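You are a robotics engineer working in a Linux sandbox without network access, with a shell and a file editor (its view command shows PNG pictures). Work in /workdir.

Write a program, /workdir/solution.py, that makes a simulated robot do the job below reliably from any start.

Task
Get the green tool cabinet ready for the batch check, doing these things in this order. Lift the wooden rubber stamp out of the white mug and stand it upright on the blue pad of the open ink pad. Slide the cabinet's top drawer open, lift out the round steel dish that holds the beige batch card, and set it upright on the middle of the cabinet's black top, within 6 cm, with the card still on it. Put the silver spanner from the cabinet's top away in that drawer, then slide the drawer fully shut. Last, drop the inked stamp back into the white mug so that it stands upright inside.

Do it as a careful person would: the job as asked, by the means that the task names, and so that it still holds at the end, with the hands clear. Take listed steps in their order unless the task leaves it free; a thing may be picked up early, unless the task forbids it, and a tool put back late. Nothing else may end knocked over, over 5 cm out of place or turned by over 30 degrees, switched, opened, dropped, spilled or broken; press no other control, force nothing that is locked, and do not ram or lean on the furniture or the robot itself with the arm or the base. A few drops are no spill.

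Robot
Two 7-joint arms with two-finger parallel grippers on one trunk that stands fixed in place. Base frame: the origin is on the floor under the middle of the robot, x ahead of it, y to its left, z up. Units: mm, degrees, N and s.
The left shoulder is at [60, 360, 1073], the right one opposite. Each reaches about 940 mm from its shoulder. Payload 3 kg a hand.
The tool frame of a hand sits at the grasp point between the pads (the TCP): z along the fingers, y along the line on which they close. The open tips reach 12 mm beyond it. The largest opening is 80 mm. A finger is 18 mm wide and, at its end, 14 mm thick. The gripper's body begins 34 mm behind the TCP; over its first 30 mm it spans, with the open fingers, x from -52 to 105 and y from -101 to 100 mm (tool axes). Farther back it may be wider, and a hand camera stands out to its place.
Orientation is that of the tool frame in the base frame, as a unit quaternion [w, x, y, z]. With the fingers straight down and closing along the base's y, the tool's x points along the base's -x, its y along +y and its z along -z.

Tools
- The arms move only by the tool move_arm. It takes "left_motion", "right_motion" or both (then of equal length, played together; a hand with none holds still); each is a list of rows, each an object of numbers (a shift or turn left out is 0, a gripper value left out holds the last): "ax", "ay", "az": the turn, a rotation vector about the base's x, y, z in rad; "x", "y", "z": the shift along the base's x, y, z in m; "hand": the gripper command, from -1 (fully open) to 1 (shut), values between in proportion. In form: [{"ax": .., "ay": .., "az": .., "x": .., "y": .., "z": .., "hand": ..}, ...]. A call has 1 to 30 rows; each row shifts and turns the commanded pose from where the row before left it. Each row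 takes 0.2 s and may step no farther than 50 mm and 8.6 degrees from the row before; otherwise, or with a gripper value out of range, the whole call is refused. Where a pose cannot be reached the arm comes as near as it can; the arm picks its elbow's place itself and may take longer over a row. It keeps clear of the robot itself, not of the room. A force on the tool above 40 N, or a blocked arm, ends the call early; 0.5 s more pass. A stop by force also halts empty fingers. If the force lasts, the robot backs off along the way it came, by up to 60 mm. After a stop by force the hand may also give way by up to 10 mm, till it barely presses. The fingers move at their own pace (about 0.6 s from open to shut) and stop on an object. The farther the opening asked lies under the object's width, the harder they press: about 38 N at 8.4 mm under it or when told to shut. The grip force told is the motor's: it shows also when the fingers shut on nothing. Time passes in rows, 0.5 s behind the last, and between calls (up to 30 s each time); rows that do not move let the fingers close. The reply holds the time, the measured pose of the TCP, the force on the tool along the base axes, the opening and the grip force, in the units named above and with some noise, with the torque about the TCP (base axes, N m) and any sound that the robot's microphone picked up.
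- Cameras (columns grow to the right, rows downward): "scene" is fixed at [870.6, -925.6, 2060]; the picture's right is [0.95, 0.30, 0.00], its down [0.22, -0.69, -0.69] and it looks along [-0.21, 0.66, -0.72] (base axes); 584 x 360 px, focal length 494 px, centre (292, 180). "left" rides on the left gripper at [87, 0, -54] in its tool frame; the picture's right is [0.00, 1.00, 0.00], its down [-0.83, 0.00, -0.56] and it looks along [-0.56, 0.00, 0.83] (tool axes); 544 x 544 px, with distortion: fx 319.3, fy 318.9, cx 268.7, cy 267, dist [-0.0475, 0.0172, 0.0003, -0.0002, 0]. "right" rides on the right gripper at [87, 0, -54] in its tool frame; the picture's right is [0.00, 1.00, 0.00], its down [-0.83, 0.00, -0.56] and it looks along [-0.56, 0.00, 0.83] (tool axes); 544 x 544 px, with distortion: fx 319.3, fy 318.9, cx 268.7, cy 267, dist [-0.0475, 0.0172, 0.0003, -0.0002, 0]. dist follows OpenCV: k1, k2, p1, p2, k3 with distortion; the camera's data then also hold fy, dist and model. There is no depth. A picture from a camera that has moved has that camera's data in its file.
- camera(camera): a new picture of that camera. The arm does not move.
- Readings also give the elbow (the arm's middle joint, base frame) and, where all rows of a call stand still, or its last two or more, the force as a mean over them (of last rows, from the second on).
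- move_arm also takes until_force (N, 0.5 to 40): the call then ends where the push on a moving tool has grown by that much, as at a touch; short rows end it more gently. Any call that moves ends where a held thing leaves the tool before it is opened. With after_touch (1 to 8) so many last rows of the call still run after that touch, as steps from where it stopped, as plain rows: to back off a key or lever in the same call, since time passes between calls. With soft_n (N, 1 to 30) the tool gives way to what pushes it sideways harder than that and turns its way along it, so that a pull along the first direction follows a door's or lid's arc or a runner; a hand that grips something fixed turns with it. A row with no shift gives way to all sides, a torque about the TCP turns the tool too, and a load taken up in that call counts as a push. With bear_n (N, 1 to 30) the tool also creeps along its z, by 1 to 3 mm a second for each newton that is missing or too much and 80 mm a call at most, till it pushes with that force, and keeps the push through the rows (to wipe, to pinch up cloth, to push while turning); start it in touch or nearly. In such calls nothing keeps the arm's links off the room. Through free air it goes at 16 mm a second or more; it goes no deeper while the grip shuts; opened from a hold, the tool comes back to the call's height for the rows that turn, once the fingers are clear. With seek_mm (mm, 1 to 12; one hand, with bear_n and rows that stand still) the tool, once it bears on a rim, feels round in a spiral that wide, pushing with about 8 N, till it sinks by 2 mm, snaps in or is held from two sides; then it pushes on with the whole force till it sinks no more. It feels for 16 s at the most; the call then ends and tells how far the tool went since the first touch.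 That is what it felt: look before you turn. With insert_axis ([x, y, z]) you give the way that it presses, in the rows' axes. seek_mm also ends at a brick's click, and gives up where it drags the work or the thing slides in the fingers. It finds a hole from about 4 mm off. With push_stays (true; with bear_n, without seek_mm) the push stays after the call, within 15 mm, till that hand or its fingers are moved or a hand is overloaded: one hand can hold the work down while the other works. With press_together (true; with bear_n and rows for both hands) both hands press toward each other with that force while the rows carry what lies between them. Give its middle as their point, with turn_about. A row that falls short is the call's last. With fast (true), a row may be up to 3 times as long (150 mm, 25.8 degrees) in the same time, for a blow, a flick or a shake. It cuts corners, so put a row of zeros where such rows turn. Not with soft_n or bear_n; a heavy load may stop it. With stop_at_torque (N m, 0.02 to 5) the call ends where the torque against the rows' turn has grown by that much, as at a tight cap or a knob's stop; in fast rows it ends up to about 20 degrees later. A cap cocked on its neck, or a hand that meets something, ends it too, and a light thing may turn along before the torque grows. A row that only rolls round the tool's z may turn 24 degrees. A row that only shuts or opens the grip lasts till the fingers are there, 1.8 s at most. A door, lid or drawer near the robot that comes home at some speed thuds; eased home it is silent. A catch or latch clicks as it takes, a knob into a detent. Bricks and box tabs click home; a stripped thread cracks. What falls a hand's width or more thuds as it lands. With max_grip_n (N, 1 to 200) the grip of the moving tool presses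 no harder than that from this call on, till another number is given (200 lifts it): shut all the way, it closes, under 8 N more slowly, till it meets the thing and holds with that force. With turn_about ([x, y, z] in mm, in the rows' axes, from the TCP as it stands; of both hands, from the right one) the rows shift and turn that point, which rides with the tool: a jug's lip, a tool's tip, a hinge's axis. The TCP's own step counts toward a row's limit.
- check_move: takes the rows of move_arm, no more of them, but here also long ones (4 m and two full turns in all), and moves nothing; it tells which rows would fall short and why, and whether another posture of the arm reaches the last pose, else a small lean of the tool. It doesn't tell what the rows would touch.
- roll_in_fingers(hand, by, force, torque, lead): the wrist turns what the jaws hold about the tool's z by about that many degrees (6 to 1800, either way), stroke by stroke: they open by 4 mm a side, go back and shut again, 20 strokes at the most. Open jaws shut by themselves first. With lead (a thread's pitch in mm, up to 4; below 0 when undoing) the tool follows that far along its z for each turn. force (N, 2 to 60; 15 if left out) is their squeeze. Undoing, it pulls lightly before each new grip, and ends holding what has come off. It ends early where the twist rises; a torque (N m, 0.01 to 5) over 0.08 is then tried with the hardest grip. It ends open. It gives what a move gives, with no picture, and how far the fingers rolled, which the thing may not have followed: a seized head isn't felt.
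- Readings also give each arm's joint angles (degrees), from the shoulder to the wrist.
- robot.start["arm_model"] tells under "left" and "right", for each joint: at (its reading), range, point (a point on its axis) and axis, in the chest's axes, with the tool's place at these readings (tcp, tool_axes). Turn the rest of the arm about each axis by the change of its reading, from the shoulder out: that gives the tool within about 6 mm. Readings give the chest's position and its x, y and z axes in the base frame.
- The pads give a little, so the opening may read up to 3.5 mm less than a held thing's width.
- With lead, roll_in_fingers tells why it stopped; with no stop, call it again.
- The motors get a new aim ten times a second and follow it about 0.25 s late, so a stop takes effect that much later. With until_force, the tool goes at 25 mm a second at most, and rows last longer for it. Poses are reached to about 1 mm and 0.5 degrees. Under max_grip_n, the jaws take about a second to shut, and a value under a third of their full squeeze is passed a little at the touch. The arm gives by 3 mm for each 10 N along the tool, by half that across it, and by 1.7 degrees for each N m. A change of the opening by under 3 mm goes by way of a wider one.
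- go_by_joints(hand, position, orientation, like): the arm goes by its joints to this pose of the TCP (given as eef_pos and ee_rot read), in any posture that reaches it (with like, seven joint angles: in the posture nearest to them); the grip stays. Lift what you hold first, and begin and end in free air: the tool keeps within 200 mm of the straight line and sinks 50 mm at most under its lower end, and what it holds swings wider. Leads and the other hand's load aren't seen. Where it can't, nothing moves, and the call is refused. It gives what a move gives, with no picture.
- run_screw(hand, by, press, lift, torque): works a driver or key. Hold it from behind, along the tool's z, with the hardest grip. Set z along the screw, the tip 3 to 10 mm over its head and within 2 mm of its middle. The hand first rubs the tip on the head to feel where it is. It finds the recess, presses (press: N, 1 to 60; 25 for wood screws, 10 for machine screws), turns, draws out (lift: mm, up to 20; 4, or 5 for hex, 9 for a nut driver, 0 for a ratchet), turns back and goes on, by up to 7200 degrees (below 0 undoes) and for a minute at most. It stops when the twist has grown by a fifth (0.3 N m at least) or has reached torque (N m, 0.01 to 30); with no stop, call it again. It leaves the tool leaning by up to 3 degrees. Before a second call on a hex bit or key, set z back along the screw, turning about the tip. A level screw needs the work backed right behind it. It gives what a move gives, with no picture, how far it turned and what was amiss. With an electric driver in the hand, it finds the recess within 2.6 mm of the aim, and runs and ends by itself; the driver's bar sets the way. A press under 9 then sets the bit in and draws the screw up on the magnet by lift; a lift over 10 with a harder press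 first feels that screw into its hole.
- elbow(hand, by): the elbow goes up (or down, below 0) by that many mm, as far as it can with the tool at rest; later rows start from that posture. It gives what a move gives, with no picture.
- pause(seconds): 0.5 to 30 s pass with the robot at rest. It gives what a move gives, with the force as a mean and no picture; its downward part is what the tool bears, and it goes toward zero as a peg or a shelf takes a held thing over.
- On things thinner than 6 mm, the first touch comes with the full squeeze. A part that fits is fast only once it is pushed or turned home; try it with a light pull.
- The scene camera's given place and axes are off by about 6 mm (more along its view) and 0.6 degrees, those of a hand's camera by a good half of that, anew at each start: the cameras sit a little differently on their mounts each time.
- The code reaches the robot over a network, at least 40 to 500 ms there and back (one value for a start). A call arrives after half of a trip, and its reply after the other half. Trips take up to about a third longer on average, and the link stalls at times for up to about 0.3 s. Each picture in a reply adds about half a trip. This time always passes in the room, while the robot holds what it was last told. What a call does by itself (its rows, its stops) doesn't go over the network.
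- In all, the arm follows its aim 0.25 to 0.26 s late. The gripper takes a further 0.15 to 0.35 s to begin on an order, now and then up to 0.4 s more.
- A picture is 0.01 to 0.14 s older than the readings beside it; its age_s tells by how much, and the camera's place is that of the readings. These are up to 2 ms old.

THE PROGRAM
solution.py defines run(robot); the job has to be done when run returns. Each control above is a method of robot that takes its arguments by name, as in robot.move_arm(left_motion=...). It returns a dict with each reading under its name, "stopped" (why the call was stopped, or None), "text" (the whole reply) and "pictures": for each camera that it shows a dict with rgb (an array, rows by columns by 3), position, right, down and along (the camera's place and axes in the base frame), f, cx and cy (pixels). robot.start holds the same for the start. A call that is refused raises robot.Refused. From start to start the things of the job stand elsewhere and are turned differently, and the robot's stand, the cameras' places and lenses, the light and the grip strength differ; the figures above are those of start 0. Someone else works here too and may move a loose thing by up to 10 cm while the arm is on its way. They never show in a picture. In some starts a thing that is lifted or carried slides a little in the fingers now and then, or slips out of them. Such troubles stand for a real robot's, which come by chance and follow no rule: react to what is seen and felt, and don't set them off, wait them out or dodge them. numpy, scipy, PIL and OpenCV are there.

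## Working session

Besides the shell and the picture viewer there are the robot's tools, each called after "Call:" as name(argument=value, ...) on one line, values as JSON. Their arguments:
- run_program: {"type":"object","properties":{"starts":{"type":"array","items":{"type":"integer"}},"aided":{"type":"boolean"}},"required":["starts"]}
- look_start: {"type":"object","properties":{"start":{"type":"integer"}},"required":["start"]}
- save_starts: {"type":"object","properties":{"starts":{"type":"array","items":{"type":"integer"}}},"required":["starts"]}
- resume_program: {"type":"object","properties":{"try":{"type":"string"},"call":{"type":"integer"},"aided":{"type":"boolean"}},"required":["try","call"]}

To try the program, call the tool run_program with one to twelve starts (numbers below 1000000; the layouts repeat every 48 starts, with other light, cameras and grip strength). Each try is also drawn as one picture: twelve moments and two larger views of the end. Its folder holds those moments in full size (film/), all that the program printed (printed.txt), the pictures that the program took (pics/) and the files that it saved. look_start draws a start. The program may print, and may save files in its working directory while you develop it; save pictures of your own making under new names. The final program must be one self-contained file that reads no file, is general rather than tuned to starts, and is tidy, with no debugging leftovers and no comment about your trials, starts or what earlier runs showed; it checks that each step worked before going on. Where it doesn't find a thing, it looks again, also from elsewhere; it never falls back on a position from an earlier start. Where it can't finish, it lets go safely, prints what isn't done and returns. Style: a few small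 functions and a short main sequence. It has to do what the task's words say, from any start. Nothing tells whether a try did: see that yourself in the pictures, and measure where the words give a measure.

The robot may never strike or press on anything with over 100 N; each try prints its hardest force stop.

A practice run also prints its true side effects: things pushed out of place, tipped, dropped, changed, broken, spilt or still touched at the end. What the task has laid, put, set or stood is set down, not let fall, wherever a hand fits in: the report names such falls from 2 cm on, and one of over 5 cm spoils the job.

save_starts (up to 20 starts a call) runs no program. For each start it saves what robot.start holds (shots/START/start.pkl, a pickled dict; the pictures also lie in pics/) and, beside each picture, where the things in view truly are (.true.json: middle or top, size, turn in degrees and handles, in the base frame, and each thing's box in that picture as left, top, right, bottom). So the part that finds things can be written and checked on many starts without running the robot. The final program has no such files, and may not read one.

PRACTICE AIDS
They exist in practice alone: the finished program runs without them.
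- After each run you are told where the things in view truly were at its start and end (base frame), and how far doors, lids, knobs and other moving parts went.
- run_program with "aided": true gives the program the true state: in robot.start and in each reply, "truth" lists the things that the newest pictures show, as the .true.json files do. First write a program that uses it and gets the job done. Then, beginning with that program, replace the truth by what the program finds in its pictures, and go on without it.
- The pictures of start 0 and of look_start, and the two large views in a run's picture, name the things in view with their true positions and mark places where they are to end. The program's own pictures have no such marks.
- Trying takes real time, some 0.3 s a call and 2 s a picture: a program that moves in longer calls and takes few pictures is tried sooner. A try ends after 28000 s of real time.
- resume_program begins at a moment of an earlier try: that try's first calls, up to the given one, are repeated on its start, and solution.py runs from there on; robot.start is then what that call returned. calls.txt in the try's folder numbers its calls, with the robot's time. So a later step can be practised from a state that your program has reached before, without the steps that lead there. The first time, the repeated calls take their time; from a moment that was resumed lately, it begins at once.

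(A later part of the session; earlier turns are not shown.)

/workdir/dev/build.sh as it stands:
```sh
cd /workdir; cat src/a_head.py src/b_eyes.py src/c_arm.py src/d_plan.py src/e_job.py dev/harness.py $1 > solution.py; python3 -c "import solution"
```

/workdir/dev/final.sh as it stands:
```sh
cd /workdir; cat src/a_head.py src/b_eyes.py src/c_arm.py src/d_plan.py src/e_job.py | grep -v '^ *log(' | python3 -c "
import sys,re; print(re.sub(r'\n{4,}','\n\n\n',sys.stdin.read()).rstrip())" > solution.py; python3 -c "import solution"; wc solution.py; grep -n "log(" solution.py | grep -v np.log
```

```bash
cd /workdir; grep -B5 -A3 "passed its limit" runs/025_start66/log.txt | cut -c1-150; grep -c "left the tool" runs/025*/log.txt | tr '\n' ' ' | sed 's/runs.025_start//g; s/.log.txt//g'; echo; grep -h "^early" runs/02*/log.txt | awk '{printf "%.0f\n",$2}' | sort -n | uniq -c | tr '\n' ';'
```

```text
#87 188.4 R go_b 0  [-370.  -560.2 1349.3] F [0 0 0] w 21.8 q [-24  -9   0  87   0 102   0]
#88 192.1 L go_b 0  [-207.7  -29.3 1219.7] F [0 0 0] w 0.3 q [  41   10   -4   98  -39   41 -121]
#89 193.0 L move 1  [-207.6  -28.9 1219.7] F [0 0 0] w 0.3 q [  41   10   -4   98  -39   41 -121]
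#90 195.5 L move 9  [-207.5  -30.  1006.6] F [0 0 0] w 0.3 q [ 46  23 -14 108 -61  22 -93]
#91 198.1 L move 10 4 [-208.6  -27.8  975. ] F [0 0 1] w 0.3 q [ 46  26 -15 108 -64  19 -89]
#92 199.4 L move 21 14 [-200.3  -28.1  975.3] F [0 1 0] w 14.2 q [ 45  26 -14 107 -63  19 -90] stopped in row 4 (left hand): the force on the tool pas
#93 201.5 L move 7  [-209.7  -28.7 1105.1] F [0 1 0] w 0.0 q [  42   14   -7  107  -49   29 -108]
#94 202.8 L move 3  [-209.3  -28.8 1220.3] F [1 1 0] w 0.0 q [  40    9   -4   98  -38   41 -122]
#95 206.6 L go_b 0  [-370.7  566.2 1350. ] F [ 0  0 -1] w 0.0 q [-23  -9  -2  87   0 102   0]
60:0 61:1 62:0 63:0 64:0 65:0 66:0 67:0 68:0 69:0 70:0 72:0 
      1 -7;      3 -3;      6 -2;     43 -1;     60 -0;     58 0;     58 1;     13 2;      5 3;     10 4;     13 5;     10 6;     16 7;      3 8;      3 9;      1 15;      1 16;      1 20;      1 37;      1 63;      1 65;      1 67;      1 68;      1 87;
```

Call:
run_program(starts=[73,74,75,76,79,80,81,82,83,84,85,86], aided=true)

```text
start 73: the program ran to its end; ended at 387 s after 174 calls; force stops 0; side effects: none; picture: runs/026_start73/film.png
truly, at the start (base frame, mm): rubber stamp middle [720.0, -300.0, 1003.0], turned 0.0 degrees; ink pad top [890.0, 102.0, 974.0], turned 73.0 degrees; top tool cabinet drawer middle [719.0, -100.0, 872.0], slid to 0.0 (shut 0.0, open 375.0); tool cabinet top top [818.0, -100.0, 960.0], turned -90.0 degrees; spanner middle [616.0, -170.0, 964.0], turned -83.0 degrees; enamel mug middle [735.0, -300.0, 1000.0], turned 0.0 degrees
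truly, at the end (base frame, mm): rubber stamp middle [718.0, -299.0, 1003.0], turned 0.0 degrees; ink pad top [890.0, 102.0, 974.0], turned 73.0 degrees; top tool cabinet drawer middle [719.0, -100.0, 872.0], slid to -0.0 (shut 0.0, open 375.0); steel parts dish middle [814.0, -103.0, 977.0], turned 141.0 degrees; tool cabinet top top [818.0, -100.0, 960.0], turned -90.0 degrees; enamel mug middle [735.0, -299.0, 1000.0], turned 0.0 degrees
truly, parts that move: top tool cabinet drawer slides from 0 (shut) to 375 (open) mm: 0 at the start, 0 to 359.8 on the way, -0 at the end; second tool cabinet drawer slides from 0 (shut) to 375 (open) mm: 0 at the start, 0 to 0 on the way, 0 at the end; third tool cabinet drawer slides from 0 (shut) to 375 (open) mm: 0 at the start, 0 to 0 on the way, 0 at the end; fourth tool cabinet drawer slides from 0 (shut) to 375 (open) mm: 0 at the start, 0 to 0 on the way, 0 at the end

start 74: the program ran to its end; ended at 385 s after 159 calls; force stops 0; side effects: none; picture: runs/026_start74/film.png
truly, at the start (base frame, mm): rubber stamp middle [708.0, -250.0, 1003.0], turned 0.0 degrees; ink pad top [819.0, 132.0, 974.0], turned 25.0 degrees; top tool cabinet drawer middle [719.0, -50.0, 872.0], slid to 0.0 (shut 0.0, open 375.0); tool cabinet top top [818.0, -50.0, 960.0], turned -90.0 degrees; spanner middle [652.0, -85.0, 964.0], turned 124.0 degrees; enamel mug middle [723.0, -250.0, 1000.0], turned 0.0 degrees
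truly, at the end (base frame, mm): rubber stamp middle [706.0, -252.0, 1003.0], turned -6.0 degrees; ink pad top [819.0, 132.0, 974.0], turned 25.0 degrees; top tool cabinet drawer middle [719.0, -50.0, 872.0], slid to -0.0 (shut 0.0, open 375.0); steel parts dish middle [816.0, -51.0, 977.0], turned -97.0 degrees; tool cabinet top top [818.0, -50.0, 960.0], turned -90.0 degrees; enamel mug middle [723.0, -250.0, 1000.0], turned 0.0 degrees
truly, parts that move: top tool cabinet drawer slides from 0 (shut) to 375 (open) mm: 0 at the start, 0 to 364.7 on the way, -0 at the end; second tool cabinet drawer slides from 0 (shut) to 375 (open) mm: 0 at the start, 0 to 0 on the way, 0 at the end; third tool cabinet drawer slides from 0 (shut) to 375 (open) mm: 0 at the start, 0 to 0 on the way, 0 at the end; fourth tool cabinet drawer slides from 0 (shut) to 375 (open) mm: 0 at the start, 0 to 0 on the way, 0 at the end

start 75: the program ran to its end; ended at 339 s after 159 calls; force stops 0; side effects: none; picture: runs/026_start75/film.png
truly, at the start (base frame, mm): rubber stamp middle [750.0, -238.0, 1003.0], turned 0.0 degrees; ink pad top [858.0, 170.0, 974.0], turned -168.0 degrees; top tool cabinet drawer middle [719.0, -100.0, 872.0], slid to 0.0 (shut 0.0, open 375.0); tool cabinet top top [818.0, -100.0, 960.0], turned -90.0 degrees; spanner middle [668.0, -183.0, 964.0], turned -85.0 degrees; enamel mug middle [765.0, -238.0, 1000.0], turned 0.0 degrees
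truly, at the end (base frame, mm): rubber stamp middle [750.0, -236.0, 1003.0], turned 1.0 degrees; ink pad top [858.0, 170.0, 974.0], turned -167.0 degrees; top tool cabinet drawer middle [719.0, -100.0, 872.0], slid to -0.0 (shut 0.0, open 375.0); steel parts dish middle [816.0, -103.0, 977.0], turned 137.0 degrees; tool cabinet top top [818.0, -100.0, 960.0], turned -90.0 degrees; enamel mug middle [765.0, -237.0, 1000.0], turned 0.0 degrees
truly, parts that move: top tool cabinet drawer slides from 0 (shut) to 375 (open) mm: 0 at the start, 0 to 362.6 on the way, -0 at the end; second tool cabinet drawer slides from 0 (shut) to 375 (open) mm: 0 at the start, 0 to 0 on the way, 0 at the end; third tool cabinet drawer slides from 0 (shut) to 375 (open) mm: 0 at the start, 0 to 0 on the way, 0 at the end; fourth tool cabinet drawer slides from 0 (shut) to 375 (open) mm: 0 at the start, 0 to 0 on the way, 0 at the end

start 76: the program ran to its end; ended at 296 s after 120 calls; force stops 0; side effects: none; picture: runs/026_start76/film.png
truly, at the start (base frame, mm): rubber stamp middle [750.0, -227.0, 1003.0], turned 0.0 degrees; ink pad top [775.0, 157.0, 974.0], turned -13.0 degrees; top tool cabinet drawer middle [719.0, -50.0, 872.0], slid to 0.0 (shut 0.0, open 375.0); tool cabinet top top [818.0, -50.0, 960.0], turned -90.0 degrees; spanner middle [671.0, -43.0, 964.0], turned -117.0 degrees; enamel mug middle [765.0, -227.0, 1000.0], turned 0.0 degrees
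truly, at the end (base frame, mm): rubber stamp middle [748.0, -225.0, 1003.0], turned -75.0 degrees; ink pad top [775.0, 157.0, 974.0], turned -13.0 degrees; top tool cabinet drawer middle [719.0, -50.0, 872.0], slid to -0.0 (shut 0.0, open 375.0); steel parts dish middle [815.0, -51.0, 977.0], turned 99.0 degrees; tool cabinet top top [818.0, -50.0, 960.0], turned -90.0 degrees; spanner middle [780.0, -53.0, 856.0], turned 1.0 degrees; enamel mug middle [765.0, -227.0, 1000.0], turned 0.0 degrees
truly, parts that move: top tool cabinet drawer slides from 0 (shut) to 375 (open) mm: 0 at the start, 0 to 365.3 on the way, -0 at the end; second tool cabinet drawer slides from 0 (shut) to 375 (open) mm: 0 at the start, 0 to 0 on the way, 0 at the end; third tool cabinet drawer slides from 0 (shut) to 375 (open) mm: 0 at the start, 0 to 0 on the way, 0 at the end; fourth tool cabinet drawer slides from 0 (shut) to 375 (open) mm: 0 at the start, 0 to 0 on the way, 0 at the end

start 79: the program ran to its end; ended at 358 s after 168 calls; force stops 0; side effects: none; picture: runs/026_start79/film.png
truly, at the start (base frame, mm): rubber stamp middle [750.0, -184.0, 1003.0], turned 0.0 degrees; ink pad top [870.0, 233.0, 974.0], turned -177.0 degrees; top tool cabinet drawer middle [719.0, -50.0, 872.0], slid to 0.0 (shut 0.0, open 375.0); tool cabinet top top [818.0, -50.0, 960.0], turned -90.0 degrees; spanner middle [818.0, 70.0, 964.0], turned -166.0 degrees; enamel mug middle [765.0, -184.0, 1000.0], turned 0.0 degrees
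truly, at the end (base frame, mm): rubber stamp middle [747.0, -183.0, 1003.0], turned 91.0 degrees; ink pad top [870.0, 233.0, 974.0], turned -177.0 degrees; top tool cabinet drawer middle [719.0, -50.0, 872.0], slid to -0.0 (shut 0.0, open 375.0); steel parts dish middle [815.0, -48.0, 977.0], turned -139.0 degrees; tool cabinet top top [818.0, -50.0, 960.0], turned -90.0 degrees; enamel mug middle [765.0, -184.0, 1000.0], turned 0.0 degrees
truly, parts that move: top tool cabinet drawer slides from 0 (shut) to 375 (open) mm: 0 at the start, 0 to 366 on the way, -0 at the end; second tool cabinet drawer slides from 0 (shut) to 375 (open) mm: 0 at the start, 0 to 0 on the way, 0 at the end; third tool cabinet drawer slides from 0 (shut) to 375 (open) mm: 0 at the start, 0 to 0 on the way, 0 at the end; fourth tool cabinet drawer slides from 0 (shut) to 375 (open) mm: 0 at the start, 0 to 0 on the way, 0 at the end

start 80: the program ran to its end; ended at 263 s after 119 calls; force stops 0; side effects: none; picture: runs/026_start80/film.png
truly, at the start (base frame, mm): rubber stamp middle [702.0, -150.0, 1003.0], turned 0.0 degrees; ink pad top [851.0, 250.0, 974.0], turned 98.0 degrees; top tool cabinet drawer middle [719.0, 50.0, 872.0], slid to 0.0 (shut 0.0, open 375.0); tool cabinet top top [818.0, 50.0, 960.0], turned -90.0 degrees; spanner middle [644.0, 76.0, 964.0], turned 82.0 degrees; enamel mug middle [717.0, -150.0, 1000.0], turned 0.0 degrees
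truly, at the end (base frame, mm): rubber stamp middle [702.0, -152.0, 1003.0], turned 90.0 degrees; ink pad top [851.0, 250.0, 974.0], turned 98.0 degrees; top tool cabinet drawer middle [719.0, 50.0, 872.0], slid to -0.0 (shut 0.0, open 375.0); steel parts dish middle [818.0, 48.0, 977.0], turned 102.0 degrees; tool cabinet top top [818.0, 50.0, 960.0], turned -90.0 degrees; enamel mug middle [717.0, -150.0, 1000.0], turned -1.0 degrees; rubber mallet middle [370.0, -728.0, 929.0], turned 85.0 degrees
truly, parts that move: top tool cabinet drawer slides from 0 (shut) to 375 (open) mm: 0 at the start, 0 to 364.4 on the way, -0 at the end; second tool cabinet drawer slides from 0 (shut) to 375 (open) mm: 0 at the start, 0 to 0 on the way, 0 at the end; third tool cabinet drawer slides from 0 (shut) to 375 (open) mm: 0 at the start, 0 to 0 on the way, 0 at the end; fourth tool cabinet drawer slides from 0 (shut) to 375 (open) mm: 0 at the start, 0 to 0 on the way, 0 at the end

start 81: the program ran to its end; ended at 366 s after 174 calls; force stops 0; side effects: none; picture: runs/026_start81/film.png
truly, at the start (base frame, mm): rubber stamp middle [695.0, -250.0, 1003.0], turned 0.0 degrees; ink pad top [859.0, 173.0, 974.0], turned 118.0 degrees; top tool cabinet drawer middle [719.0, -50.0, 872.0], slid to 0.0 (shut 0.0, open 375.0); tool cabinet top top [818.0, -50.0, 960.0], turned -90.0 degrees; spanner middle [667.0, 97.0, 964.0], turned -79.0 degrees; enamel mug middle [710.0, -250.0, 1000.0], turned 0.0 degrees
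truly, at the end (base frame, mm): rubber stamp middle [693.0, -250.0, 1003.0], turned 1.0 degrees; ink pad top [859.0, 173.0, 974.0], turned 118.0 degrees; top tool cabinet drawer middle [719.0, -50.0, 872.0], slid to -0.0 (shut 0.0, open 375.0); steel parts dish middle [818.0, -48.0, 977.0], turned -57.0 degrees; tool cabinet top top [818.0, -50.0, 960.0], turned -90.0 degrees; enamel mug middle [710.0, -250.0, 1000.0], turned 0.0 degrees
truly, parts that move: top tool cabinet drawer slides from 0 (shut) to 375 (open) mm: 0 at the start, 0 to 364.8 on the way, -0 at the end; second tool cabinet drawer slides from 0 (shut) to 375 (open) mm: 0 at the start, 0 to 0 on the way, 0 at the end; third tool cabinet drawer slides from 0 (shut) to 375 (open) mm: 0 at the start, 0 to 0 on the way, 0 at the end; fourth tool cabinet drawer slides from 0 (shut) to 375 (open) mm: 0 at the start, 0 to 0 on the way, 0 at the end

start 82: the program ran to its end; ended at 283 s after 119 calls; force stops 0; side effects: none; picture: runs/026_start82/film.png
truly, at the start (base frame, mm): rubber stamp middle [750.0, -223.0, 1003.0], turned 0.0 degrees; ink pad top [686.0, 131.0, 974.0], turned -103.0 degrees; top tool cabinet drawer middle [719.0, -50.0, 872.0], slid to 0.0 (shut 0.0, open 375.0); tool cabinet top top [818.0, -50.0, 960.0], turned -90.0 degrees; spanner middle [631.0, -119.0, 964.0], turned -104.0 degrees; enamel mug middle [765.0, -223.0, 1000.0], turned 0.0 degrees; ink pad middle [721.0, 123.0, 968.0], turned -103.0 degrees
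truly, at the end (base frame, mm): rubber stamp middle [757.0, -223.0, 1003.0], turned -74.0 degrees; ink pad top [686.0, 131.0, 974.0], turned -103.0 degrees; top tool cabinet drawer middle [719.0, -50.0, 872.0], slid to -0.0 (shut 0.0, open 375.0); steel parts dish middle [818.0, -44.0, 977.0], turned 61.0 degrees; tool cabinet top top [818.0, -50.0, 960.0], turned -90.0 degrees; spanner middle [778.0, -49.0, 856.0], turned 1.0 degrees; enamel mug middle [769.0, -223.0, 1000.0], turned 1.0 degrees
truly, parts that move: top tool cabinet drawer slides from 0 (shut) to 375 (open) mm: 0 at the start, 0 to 365.5 on the way, -0 at the end; second tool cabinet drawer slides from 0 (shut) to 375 (open) mm: 0 at the start, 0 to 0 on the way, 0 at the end; third tool cabinet drawer slides from 0 (shut) to 375 (open) mm: 0 at the start, 0 to 0 on the way, 0 at the end; fourth tool cabinet drawer slides from 0 (shut) to 375 (open) mm: 0 at the start, 0 to 0 on the way, 0 at the end

start 83: the program ran to its end; ended at 372 s after 159 calls; force stops 0; side effects: none; picture: runs/026_start83/film.png
truly, at the start (base frame, mm): rubber stamp middle [750.0, -228.0, 1003.0], turned 0.0 degrees; ink pad top [840.0, 217.0, 974.0], turned 89.0 degrees; top tool cabinet drawer middle [719.0, 0.0, 872.0], slid to 0.0 (shut 0.0, open 375.0); tool cabinet top top [818.0, 0.0, 960.0], turned -90.0 degrees; spanner middle [642.0, -40.0, 964.0], turned -63.0 degrees; enamel mug middle [765.0, -228.0, 1000.0], turned 0.0 degrees
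truly, at the end (base frame, mm): rubber stamp middle [753.0, -228.0, 1003.0], turned 1.0 degrees; ink pad top [840.0, 216.0, 974.0], turned 89.0 degrees; top tool cabinet drawer middle [719.0, 0.0, 872.0], slid to -0.0 (shut 0.0, open 375.0); steel parts dish middle [816.0, -2.0, 977.0], turned 159.0 degrees; tool cabinet top top [818.0, 0.0, 960.0], turned -90.0 degrees; enamel mug middle [765.0, -228.0, 1000.0], turned 0.0 degrees
truly, parts that move: top tool cabinet drawer slides from 0 (shut) to 375 (open) mm: 0 at the start, 0 to 364.6 on the way, -0 at the end; second tool cabinet drawer slides from 0 (shut) to 375 (open) mm: 0 at the start, 0 to 0 on the way, 0 at the end; third tool cabinet drawer slides from 0 (shut) to 375 (open) mm: 0 at the start, 0 to 0 on the way, 0 at the end; fourth tool cabinet drawer slides from 0 (shut) to 375 (open) mm: 0 at the start, 0 to 0 on the way, 0 at the end

start 84: the program ran to its end; ended at 280 s after 136 calls; force stops 0; side effects: none; picture: runs/026_start84/film.png
truly, at the start (base frame, mm): rubber stamp middle [800.0, -221.0, 1003.0], turned 0.0 degrees; ink pad top [837.0, 35.0, 974.0], turned -44.0 degrees; top tool cabinet drawer middle [769.0, -100.0, 872.0], slid to 0.0 (shut 0.0, open 375.0); tool cabinet top top [868.0, -100.0, 960.0], turned -90.0 degrees; spanner middle [694.0, -119.0, 964.0], turned 96.0 degrees; enamel mug middle [815.0, -221.0, 1000.0], turned 0.0 degrees; ink pad middle [862.0, 61.0, 968.0], turned -44.0 degrees
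truly, at the end (base frame, mm): rubber stamp middle [800.0, -222.0, 1003.0], turned 30.0 degrees; ink pad top [837.0, 35.0, 974.0], turned -44.0 degrees; top tool cabinet drawer middle [769.0, -100.0, 872.0], slid to -0.0 (shut 0.0, open 375.0); steel parts dish middle [866.0, -95.0, 977.0], turned 41.0 degrees; tool cabinet top top [868.0, -100.0, 960.0], turned -90.0 degrees; spanner middle [829.0, -98.0, 856.0], turned 1.0 degrees; enamel mug middle [814.0, -222.0, 1000.0], turned 0.0 degrees
truly, parts that move: top tool cabinet drawer slides from 0 (shut) to 375 (open) mm: 0 at the start, 0 to 363 on the way, -0 at the end; second tool cabinet drawer slides from 0 (shut) to 375 (open) mm: 0 at the start, 0 to 0 on the way, 0 at the end; third tool cabinet drawer slides from 0 (shut) to 375 (open) mm: 0 at the start, 0 to 0 on the way, 0 at the end; fourth tool cabinet drawer slides from 0 (shut) to 375 (open) mm: 0 at the start, 0 to 0 on the way, 0 at the end

start 85: the program ran to its end; ended at 377 s after 172 calls; force stops 0; side effects: none; picture: runs/026_start85/film.png
truly, at the start (base frame, mm): rubber stamp middle [719.0, -350.0, 1003.0], turned 0.0 degrees; ink pad top [838.0, 129.0, 974.0], turned 175.0 degrees; top tool cabinet drawer middle [719.0, -150.0, 872.0], slid to 0.0 (shut 0.0, open 375.0); tool cabinet top top [818.0, -150.0, 960.0], turned -90.0 degrees; spanner middle [714.0, -249.0, 964.0], turned -177.0 degrees; enamel mug middle [734.0, -350.0, 1000.0], turned 0.0 degrees
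truly, at the end (base frame, mm): rubber stamp middle [721.0, -349.0, 1003.0], turned 0.0 degrees; ink pad top [838.0, 129.0, 974.0], turned 175.0 degrees; top tool cabinet drawer middle [719.0, -150.0, 872.0], slid to -0.0 (shut 0.0, open 375.0); steel parts dish middle [819.0, -148.0, 977.0], turned -176.0 degrees; tool cabinet top top [818.0, -150.0, 960.0], turned -90.0 degrees; enamel mug middle [734.0, -350.0, 1000.0], turned 0.0 degrees
truly, parts that move: top tool cabinet drawer slides from 0 (shut) to 375 (open) mm: 0 at the start, 0 to 360.8 on the way, -0 at the end; second tool cabinet drawer slides from 0 (shut) to 375 (open) mm: 0 at the start, 0 to 0 on the way, 0 at the end; third tool cabinet drawer slides from 0 (shut) to 375 (open) mm: 0 at the start, 0 to 0 on the way, 0 at the end; fourth tool cabinet drawer slides from 0 (shut) to 375 (open) mm: 0 at the start, 0 to 0 on the way, 0 at the end

start 86: the program ran to its end; ended at 343 s after 160 calls; force stops 0; side effects: none; picture: runs/026_start86/film.png
truly, at the start (base frame, mm): rubber stamp middle [750.0, -204.0, 1003.0], turned 0.0 degrees; ink pad top [785.0, 169.0, 974.0], turned -132.0 degrees; top tool cabinet drawer middle [719.0, -50.0, 872.0], slid to 0.0 (shut 0.0, open 375.0); tool cabinet top top [818.0, -50.0, 960.0], turned -90.0 degrees; spanner middle [627.0, -8.0, 964.0], turned -100.0 degrees; enamel mug middle [765.0, -204.0, 1000.0], turned 0.0 degrees
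truly, at the end (base frame, mm): rubber stamp middle [750.0, -202.0, 1003.0], turned 2.0 degrees; ink pad top [786.0, 169.0, 974.0], turned -133.0 degrees; top tool cabinet drawer middle [719.0, -50.0, 872.0], slid to -0.0 (shut 0.0, open 375.0); steel parts dish middle [815.0, -50.0, 977.0], turned -140.0 degrees; tool cabinet top top [818.0, -50.0, 960.0], turned -90.0 degrees; enamel mug middle [765.0, -204.0, 1000.0], turned 0.0 degrees
truly, parts that move: top tool cabinet drawer slides from 0 (shut) to 375 (open) mm: 0 at the start, 0 to 363.6 on the way, -0 at the end; second tool cabinet drawer slides from 0 (shut) to 375 (open) mm: 0 at the start, 0 to 0 on the way, 0 at the end; third tool cabinet drawer slides from 0 (shut) to 375 (open) mm: 0 at the start, 0 to 0 on the way, 0 at the end; fourth tool cabinet drawer slides from 0 (shut) to 375 (open) mm: 0 at the start, 0 to 0 on the way, 0 at the end
```

```bash
cd /workdir; for f in runs/02[0-6]*/log.txt; do awk -v f=$f '/^plan/{p=$2" "$3} /^early/ && $2>12 {print substr(f,6,12), p, int($2), "|", substr(prev,1,95)} {prev=$0}' $f; done; grep -c "left the tool" runs/026*/log.txt | tr '\n' ' ' | sed 's/runs.026_start//g; s/.log.txt//g'
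```

```text
020_start31/ dish 30.8 15 | #90 194.0 L move 26 3 [ -33.2   39.4 1002.6] F [-1  0 -2] w 2.5 q [  23   46    5   64    3   5
020_start36/ stamp 10.9 67 | #115 248.0 R move 23 3 [ -68.5 -125.9 1102.1] F [0 0 0] w 29.9 q [ 21  42  -4  55 -31  85  97] 
021_start0/l stamp 6.1 65 | #157 377.5 R move 23 3 [ -27.5 -197.4 1103.2] F [ 0  0 -1] w 29.5 q [21 51  2 46 -5 51  7] stop
021_start24/ stamp 10.4 16 | #60 130.2 L move 23 3 [ -91.6  -31.2 1040. ] F [-1  0  0] w 0.0 q [  14   23   12  102 -130   1
022_start77/ relay spanner 62 | #273 517.7 L move 26 3 [ -89.8  180.3 1035.5] F [0 0 0] w 0.0 q [-32 -17  -2 142  -1  54  12] s
022_start77/ relay spanner 36 | #356 651.6 L move 26 3 [ -89.4  179.4 1009.9] F [0 0 0] w 0.1 q [-32 -14  -2 144   0  50  11] s
022_start77/ relay spanner 86 | #373 680.2 L move 26 3 [ -89.9  180.3 1059.5] F [1 0 0] w 0.0 q [-33 -18  -2 140   0  58  11] h
023_start55/ relay stamp 20 | #19 36.4 R move 23 3 [-116.9    0.8 1052.7] F [ 0  1 -1] w 0.0 q [ 25  46  10  62 -30  47  46] 
023_start56/ stamp 25.1 67 | #128 277.3 R move 23 3 [ -66.  -226.5 1100.7] F [ 2  0 -1] w 29.7 q [  -2   33    7   67    9  
73:0 74:0 75:0 76:0 79:0 80:0 81:1 82:0 83:0 84:0 85:0 86:0 
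```

```bash
cd /workdir; cat dev/drops.py; for f in runs/02[0-6]*/log.txt; do n=$(grep -cE "left the tool|heard: thud" $f); [ $n -gt 0 ] && echo -n "${f:5:12}:$n "; done; ls -d runs/02[012356]* | wc -l
```

```text
# ---- dev: let the stamp fall at awkward places and recover it
def _run(robot):
    job=Job(robot); room=job.room; job.locate_cabinet(); job.find("mug","stamp","pad","spanner")
    rng=np.random.default_rng(int(abs(robot.start['left_eef_pos'][0])*10)+SEED)
    for what in SPOTS:
        T=room.things; a=rng.uniform(0,360)
        p={'wall':at(rng.uniform(130,160),rng.uniform(-120,120),TOP),'mug':T['mug']@at(yaw=a)@at(rng.uniform(70,90)),'mugrim':T['mug']@at(yaw=a)@at(35),
           'pad':T['pad']@at(yaw=a)@at(40),'front':at(-150,rng.uniform(-200,250),TOP),'spanner':T['spanner'],'side':at(rng.uniform(-100,50),265,TOP)}[what]
        goals=np.array([at(p[0,3],p[1,3],TOP+90,yaw) for yaw in rng.uniform(0,360,6)]),np.zeros(6)
        for _ in range(4):
            worth,arm,grip=room.plan(job.arms,'stamp',room.anywhere(job.arms,'stamp',[at()]),[])
            w2=room.plan(job.arms,'stamp',goals,[])
            if w2[0]>-20: worth,arm,grip=w2
            if job.pick(arm,'stamp',grip,[]): break
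        pose=room.best_goals(arm,'stamp',grip[None],goals)[1][0]
        job.carry(arm,'stamp',arm.within_reach(pose@grip))
        if what not in ('mugrim',):
            tilt=turn('z',rng.uniform(0,360)); tilt=tilt@turn('x',28)@tilt.T; t=arm.aim.copy(); t[:3,:3]=tilt[:3,:3]@t[:3,:3]
            if arm.can_move(t) and clearance(arm.body(t),room.obstacles(['stamp'])+room.surfaces())>5: arm.move(t)
        arm.grip(50); log('plan DROP',what,show(p))
        try:
            job.find('stamp',near=p[:3,3]); log('plan LIES',show(room.things['stamp']),'true',NOW['truth'].get('stamp') and show(np.linalg.inv(job.eyes.cabinet)@NOW['truth']['stamp'][0]))
            spots=room.anywhere(job.arms,'stamp',[at()])
            job.bring('stamp',lambda:spots,lambda:upright(room.things['stamp']) and min(gap(room.things['stamp'],q) for q in spots[0])<30)
            print(what,'recovered')
        except Failed as e: print(what,'FAILED',e); break
    job.stand_clear()
SEED=0; SPOTS=['pad','mug','wall','front','spanner','mugrim']
020_start17/:2 020_start31/:1 021_start24/:2 021_start44/:1 022_start11/:1 022_start77/:6 022_start78/:3 023_start125:3 023_start50/:2 023_start55/:2 023_start56/:1 023_start77/:2 025_start61/:1 025_start63/:1 026_start81/:1 70
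```

```bash
cd /workdir; sh dev/build.sh dev/drops.py
```

```text
(no output)
```

Call:
run_program(starts=[0,2,7,19,21,28,33,43], aided=true)

```text
start 0: the program ran to its end; ended at 135 s after 57 calls; force stops 0; side effects: none; picture: runs/027_start0/film.png
truly, at the start (base frame, mm): rubber stamp middle [875.0, -45.0, 1003.0], turned 45.0 degrees; ink pad top [627.0, 349.0, 974.0], turned -160.0 degrees; top tool cabinet drawer middle [685.0, 49.0, 872.0], slid to 0.0 (shut 0.0, open 375.0); tool cabinet top top [755.0, 119.0, 960.0], turned -45.0 degrees; spanner middle [742.0, -94.0, 964.0], turned -62.0 degrees; enamel mug middle [885.0, -34.0, 1000.0], turned 45.0 degrees
truly, at the end (base frame, mm): rubber stamp middle [948.0, 67.0, 976.0], turned 102.0 degrees; ink pad top [627.0, 349.0, 974.0], turned -160.0 degrees; top tool cabinet drawer middle [685.0, 49.0, 872.0], slid to 0.0 (shut 0.0, open 375.0); tool cabinet top top [755.0, 119.0, 960.0], turned -45.0 degrees; spanner middle [742.0, -94.0, 964.0], turned -62.0 degrees; enamel mug middle [884.0, -33.0, 1000.0], turned 45.0 degrees
truly, parts that move: top tool cabinet drawer slides from 0 (shut) to 375 (open) mm: 0 at the start, 0 to 0 on the way, 0 at the end; second tool cabinet drawer slides from 0 (shut) to 375 (open) mm: 0 at the start, 0 to 0 on the way, 0 at the end; third tool cabinet drawer slides from 0 (shut) to 375 (open) mm: 0 at the start, 0 to 0 on the way, 0 at the end
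pad recovered
mug FAILED I can't get the stamp to its place

start 2: the program ran to its end; ended at 502 s after 249 calls; force stops 0; side effects: none; picture: runs/027_start2/film.png
truly, at the start (base frame, mm): rubber stamp middle [761.0, -200.0, 1003.0], turned 0.0 degrees; ink pad top [918.0, 220.0, 974.0], turned 60.0 degrees; top tool cabinet drawer middle [769.0, 0.0, 872.0], slid to 0.0 (shut 0.0, open 375.0); tool cabinet top top [868.0, 0.0, 960.0], turned -90.0 degrees; spanner middle [711.0, 13.0, 964.0], turned 127.0 degrees; enamel mug middle [776.0, -200.0, 1000.0], turned 0.0 degrees
truly, at the end (base frame, mm): rubber stamp middle [799.0, -75.0, 976.0], turned -34.0 degrees; ink pad top [918.0, 219.0, 974.0], turned 60.0 degrees; top tool cabinet drawer middle [769.0, 0.0, 872.0], slid to 0.0 (shut 0.0, open 375.0); tool cabinet top top [868.0, 0.0, 960.0], turned -90.0 degrees; spanner middle [711.0, 13.0, 964.0], turned 127.0 degrees; enamel mug middle [776.0, -203.0, 1000.0], turned 0.0 degrees; rubber mallet middle [420.0, -778.0, 929.0], turned 85.0 degrees
truly, parts that move: top tool cabinet drawer slides from 0 (shut) to 375 (open) mm: 0 at the start, 0 to 0 on the way, 0 at the end; second tool cabinet drawer slides from 0 (shut) to 375 (open) mm: 0 at the start, 0 to 0 on the way, 0 at the end; third tool cabinet drawer slides from 0 (shut) to 375 (open) mm: 0 at the start, 0 to 0 on the way, 0 at the end; fourth tool cabinet drawer slides from 0 (shut) to 375 (open) mm: 0 at the start, 0 to 0 on the way, 0 at the end
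pad recovered
mug FAILED I can't get the stamp to its place

start 7: the program ran to its end; ended at 39 s after 21 calls; force stops 0; side effects: none; picture: runs/027_start7/film.png
truly, at the start (base frame, mm): rubber stamp middle [850.0, -68.0, 1003.0], turned 0.0 degrees; ink pad top [880.0, 235.0, 974.0], turned -24.0 degrees; top tool cabinet drawer middle [819.0, 50.0, 872.0], slid to 0.0 (shut 0.0, open 375.0); tool cabinet top top [918.0, 50.0, 960.0], turned -90.0 degrees; spanner middle [748.0, 164.0, 964.0], turned 78.0 degrees; enamel mug middle [865.0, -68.0, 1000.0], turned 0.0 degrees
truly, at the end (base frame, mm): rubber stamp middle [1072.0, 166.0, 976.0], turned -157.0 degrees; ink pad top [880.0, 235.0, 974.0], turned -24.0 degrees; top tool cabinet drawer middle [819.0, 50.0, 872.0], slid to 0.0 (shut 0.0, open 375.0); tool cabinet top top [918.0, 50.0, 960.0], turned -90.0 degrees; spanner middle [748.0, 164.0, 964.0], turned 78.0 degrees; enamel mug middle [863.0, -69.0, 1000.0], turned 2.0 degrees; rubber mallet middle [470.0, -728.0, 929.0], turned 85.0 degrees
truly, parts that move: top tool cabinet drawer slides from 0 (shut) to 375 (open) mm: 0 at the start, 0 to 0 on the way, 0 at the end; second tool cabinet drawer slides from 0 (shut) to 375 (open) mm: 0 at the start, 0 to 0 on the way, 0 at the end; third tool cabinet drawer slides from 0 (shut) to 375 (open) mm: 0 at the start, 0 to 0 on the way, 0 at the end
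pad FAILED I can't get the stamp to its place

start 19: the program ran to its end; ended at 871 s after 331 calls; force stops 0; side effects: none; picture: runs/027_start19/film.png
truly, at the start (base frame, mm): rubber stamp middle [791.0, 340.0, 1003.0], turned 45.0 degrees; ink pad top [705.0, 738.0, 974.0], turned 117.0 degrees; top tool cabinet drawer middle [685.0, 402.0, 872.0], slid to 0.0 (shut 0.0, open 375.0); tool cabinet top top [755.0, 472.0, 960.0], turned -45.0 degrees; spanner middle [668.0, 527.0, 964.0], turned 41.0 degrees; enamel mug middle [802.0, 351.0, 1000.0], turned 45.0 degrees
truly, at the end (base frame, mm): rubber stamp middle [877.0, 280.0, 976.0], turned 52.0 degrees; ink pad top [691.0, 731.0, 974.0], turned 116.0 degrees; top tool cabinet drawer middle [685.0, 402.0, 872.0], slid to 0.0 (shut 0.0, open 375.0); tool cabinet top top [755.0, 472.0, 960.0], turned -45.0 degrees; spanner middle [668.0, 527.0, 964.0], turned 41.0 degrees; enamel mug middle [806.0, 337.0, 1000.0], turned 53.0 degrees
truly, parts that move: top tool cabinet drawer slides from 0 (shut) to 375 (open) mm: 0 at the start, 0 to 0 on the way, 0 at the end; second tool cabinet drawer slides from 0 (shut) to 375 (open) mm: 0 at the start, 0 to 0 on the way, 0 at the end; third tool cabinet drawer slides from 0 (shut) to 375 (open) mm: 0 at the start, 0 to 0 on the way, 0 at the end; fourth tool cabinet drawer slides from 0 (shut) to 375 (open) mm: 0 at the start, 0 to 0 on the way, 0 at the end
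pad recovered
mug recovered
wall recovered
front FAILED I can't get the stamp to its place

start 21: the program ran to its end; ended at 184 s after 79 calls; force stops 0; side effects: stamp on the floor; picture: runs/027_start21/film.png
truly, at the start (base frame, mm): rubber stamp middle [744.0, -250.0, 1003.0], turned 0.0 degrees; ink pad top [933.0, 94.0, 974.0], turned 28.0 degrees; top tool cabinet drawer middle [769.0, -50.0, 872.0], slid to 0.0 (shut 0.0, open 375.0); tool cabinet top top [868.0, -50.0, 960.0], turned -90.0 degrees; spanner middle [736.0, 36.0, 964.0], turned -85.0 degrees; enamel mug middle [759.0, -250.0, 1000.0], turned 0.0 degrees
truly, at the end (base frame, mm): ink pad top [933.0, 94.0, 974.0], turned 28.0 degrees; top tool cabinet drawer middle [769.0, -50.0, 872.0], slid to 0.0 (shut 0.0, open 375.0); tool cabinet top top [868.0, -50.0, 960.0], turned -90.0 degrees; spanner middle [737.0, 36.0, 964.0], turned -86.0 degrees; enamel mug middle [759.0, -250.0, 1000.0], turned 0.0 degrees
truly, parts that move: top tool cabinet drawer slides from 0 (shut) to 375 (open) mm: 0 at the start, 0 to 0 on the way, 0 at the end; second tool cabinet drawer slides from 0 (shut) to 375 (open) mm: 0 at the start, 0 to 0 on the way, 0 at the end; third tool cabinet drawer slides from 0 (shut) to 375 (open) mm: 0 at the start, 0 to 0 on the way, 0 at the end; fourth tool cabinet drawer slides from 0 (shut) to 375 (open) mm: 0 at the start, 0 to 0 on the way, 0 at the end
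pad recovered
mug FAILED I can't find the stamp

start 28: the program ran to its end; ended at 500 s after 244 calls; force stops 0; side effects: stamp on the floor; picture: runs/027_start28/film.png
truly, at the start (base frame, mm): rubber stamp middle [750.0, -227.0, 1003.0], turned 0.0 degrees; ink pad top [775.0, 157.0, 974.0], turned -13.0 degrees; top tool cabinet drawer middle [719.0, -50.0, 872.0], slid to 0.0 (shut 0.0, open 375.0); tool cabinet top top [818.0, -50.0, 960.0], turned -90.0 degrees; spanner middle [671.0, -43.0, 964.0], turned -117.0 degrees; enamel mug middle [765.0, -227.0, 1000.0], turned 0.0 degrees
truly, at the end (base frame, mm): ink pad top [775.0, 157.0, 974.0], turned -13.0 degrees; top tool cabinet drawer middle [719.0, -50.0, 872.0], slid to -0.0 (shut 0.0, open 375.0); tool cabinet top top [818.0, -50.0, 960.0], turned -90.0 degrees; spanner middle [671.0, -43.0, 964.0], turned -117.0 degrees; enamel mug middle [765.0, -228.0, 1000.0], turned 0.0 degrees
truly, parts that move: top tool cabinet drawer slides from 0 (shut) to 375 (open) mm: 0 at the start, 0 to 0 on the way, -0 at the end; second tool cabinet drawer slides from 0 (shut) to 375 (open) mm: 0 at the start, 0 to 0 on the way, 0 at the end; third tool cabinet drawer slides from 0 (shut) to 375 (open) mm: 0 at the start, 0 to 0 on the way, 0 at the end; fourth tool cabinet drawer slides from 0 (shut) to 375 (open) mm: 0 at the start, 0 to 0 on the way, 0 at the end
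pad recovered
mug recovered
wall recovered
front recovered
spanner FAILED I can't find the stamp

start 33: the program ran to its end; ended at 152 s after 80 calls; force stops 0; side effects: stamp on the floor; picture: runs/027_start33/film.png
truly, at the start (base frame, mm): rubber stamp middle [695.0, -250.0, 1003.0], turned 0.0 degrees; ink pad top [859.0, 173.0, 974.0], turned 118.0 degrees; top tool cabinet drawer middle [719.0, -50.0, 872.0], slid to 0.0 (shut 0.0, open 375.0); tool cabinet top top [818.0, -50.0, 960.0], turned -90.0 degrees; spanner middle [667.0, 97.0, 964.0], turned -79.0 degrees; enamel mug middle [710.0, -250.0, 1000.0], turned 0.0 degrees; ink pad middle [827.0, 156.0, 968.0], turned 118.0 degrees
truly, at the end (base frame, mm): ink pad top [858.0, 173.0, 974.0], turned 119.0 degrees; top tool cabinet drawer middle [719.0, -50.0, 872.0], slid to -0.0 (shut 0.0, open 375.0); tool cabinet top top [818.0, -50.0, 960.0], turned -90.0 degrees; spanner middle [667.0, 97.0, 964.0], turned -79.0 degrees; enamel mug middle [709.0, -250.0, 1000.0], turned 0.0 degrees
truly, parts that move: top tool cabinet drawer slides from 0 (shut) to 375 (open) mm: 0 at the start, 0 to 0 on the way, -0 at the end; second tool cabinet drawer slides from 0 (shut) to 375 (open) mm: 0 at the start, 0 to 0 on the way, 0 at the end; third tool cabinet drawer slides from 0 (shut) to 375 (open) mm: 0 at the start, 0 to 0 on the way, 0 at the end; fourth tool cabinet drawer slides from 0 (shut) to 375 (open) mm: 0 at the start, 0 to 0 on the way, 0 at the end
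pad recovered
mug FAILED I can't find the stamp

start 43: the program ran to its end; ended at 100 s after 43 calls; force stops 1, the hardest at 40 N; side effects: none; picture: runs/027_start43/film.png
truly, at the start (base frame, mm): rubber stamp middle [699.0, -300.0, 1003.0], turned 0.0 degrees; ink pad top [776.0, 39.0, 974.0], turned 1.0 degrees; top tool cabinet drawer middle [719.0, -100.0, 872.0], slid to 0.0 (shut 0.0, open 375.0); tool cabinet top top [818.0, -100.0, 960.0], turned -90.0 degrees; spanner middle [653.0, -100.0, 964.0], turned 81.0 degrees; enamel mug middle [714.0, -300.0, 1000.0], turned 0.0 degrees; ink pad middle [775.0, 75.0, 968.0], turned 1.0 degrees
truly, at the end (base frame, mm): rubber stamp middle [954.0, -99.0, 982.0], turned -87.0 degrees; ink pad top [775.0, 39.0, 974.0], turned 1.0 degrees; top tool cabinet drawer middle [719.0, -100.0, 872.0], slid to 0.0 (shut 0.0, open 375.0); tool cabinet top top [818.0, -100.0, 960.0], turned -90.0 degrees; spanner middle [653.0, -100.0, 964.0], turned 81.0 degrees; enamel mug middle [714.0, -301.0, 1000.0], turned 0.0 degrees
truly, parts that move: top tool cabinet drawer slides from 0 (shut) to 375 (open) mm: 0 at the start, 0 to 0 on the way, 0 at the end; second tool cabinet drawer slides from 0 (shut) to 375 (open) mm: 0 at the start, 0 to 0 on the way, 0 at the end; third tool cabinet drawer slides from 0 (shut) to 375 (open) mm: 0 at the start, 0 to 0 on the way, 0 at the end; fourth tool cabinet drawer slides from 0 (shut) to 375 (open) mm: 0 at the start, 0 to 0 on the way, 0 at the end
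pad FAILED I can't get the stamp to its place
```

```bash
cd /workdir && ls && ls runs | tail -20 && wc -l src/* && cat dev/final.sh dev/build.sh
```

```text
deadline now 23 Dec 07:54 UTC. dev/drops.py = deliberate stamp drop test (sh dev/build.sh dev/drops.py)
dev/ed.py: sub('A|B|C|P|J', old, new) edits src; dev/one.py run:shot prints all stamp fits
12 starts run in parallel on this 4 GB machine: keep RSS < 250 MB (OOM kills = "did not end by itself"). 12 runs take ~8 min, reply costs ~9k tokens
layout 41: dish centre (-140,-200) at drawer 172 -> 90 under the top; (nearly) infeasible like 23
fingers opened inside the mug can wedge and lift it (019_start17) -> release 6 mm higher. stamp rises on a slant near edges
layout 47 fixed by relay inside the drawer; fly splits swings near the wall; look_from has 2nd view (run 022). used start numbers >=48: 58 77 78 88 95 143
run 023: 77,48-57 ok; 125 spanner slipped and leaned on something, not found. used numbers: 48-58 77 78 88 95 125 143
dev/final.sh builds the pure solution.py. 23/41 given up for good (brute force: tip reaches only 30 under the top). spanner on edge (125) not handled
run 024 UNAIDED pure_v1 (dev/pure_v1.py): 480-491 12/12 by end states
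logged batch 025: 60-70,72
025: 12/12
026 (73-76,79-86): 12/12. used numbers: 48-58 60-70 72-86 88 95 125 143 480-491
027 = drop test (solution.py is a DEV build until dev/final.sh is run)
dev
pics
runs
shots
solution.py
src
src_aided_bak
src_bak2
src_bak3
start0
026_start73
026_start74
026_start75
026_start76
026_start79
026_start80
026_start81
026_start82
026_start83
026_start84
026_start85
026_start86
027_start0
027_start19
027_start2
027_start21
027_start28
027_start33
027_start43
027_start7
  109 src/a_head.py
  367 src/b_eyes.py
  186 src/c_arm.py
  275 src/d_plan.py
  332 src/e_job.py
 1269 total
cd /workdir; cat src/a_head.py src/b_eyes.py src/c_arm.py src/d_plan.py src/e_job.py | grep -v '^ *log(' | python3 -c "
import sys,re; print(re.sub(r'\n{4,}','\n\n\n',sys.stdin.read()).rstrip())" > solution.py; python3 -c "import solution"; wc solution.py; grep -n "log(" solution.py | grep -v np.log
cd /workdir; cat src/a_head.py src/b_eyes.py src/c_arm.py src/d_plan.py src/e_job.py dev/harness.py $1 > solution.py; python3 -c "import solution"
```

```bash
cd /workdir && sh dev/final.sh && cmp solution.py dev/pure_v1.py && echo same && sed -n 1,330p solution.py
```

```text
 1258  8469 66646 solution.py
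```

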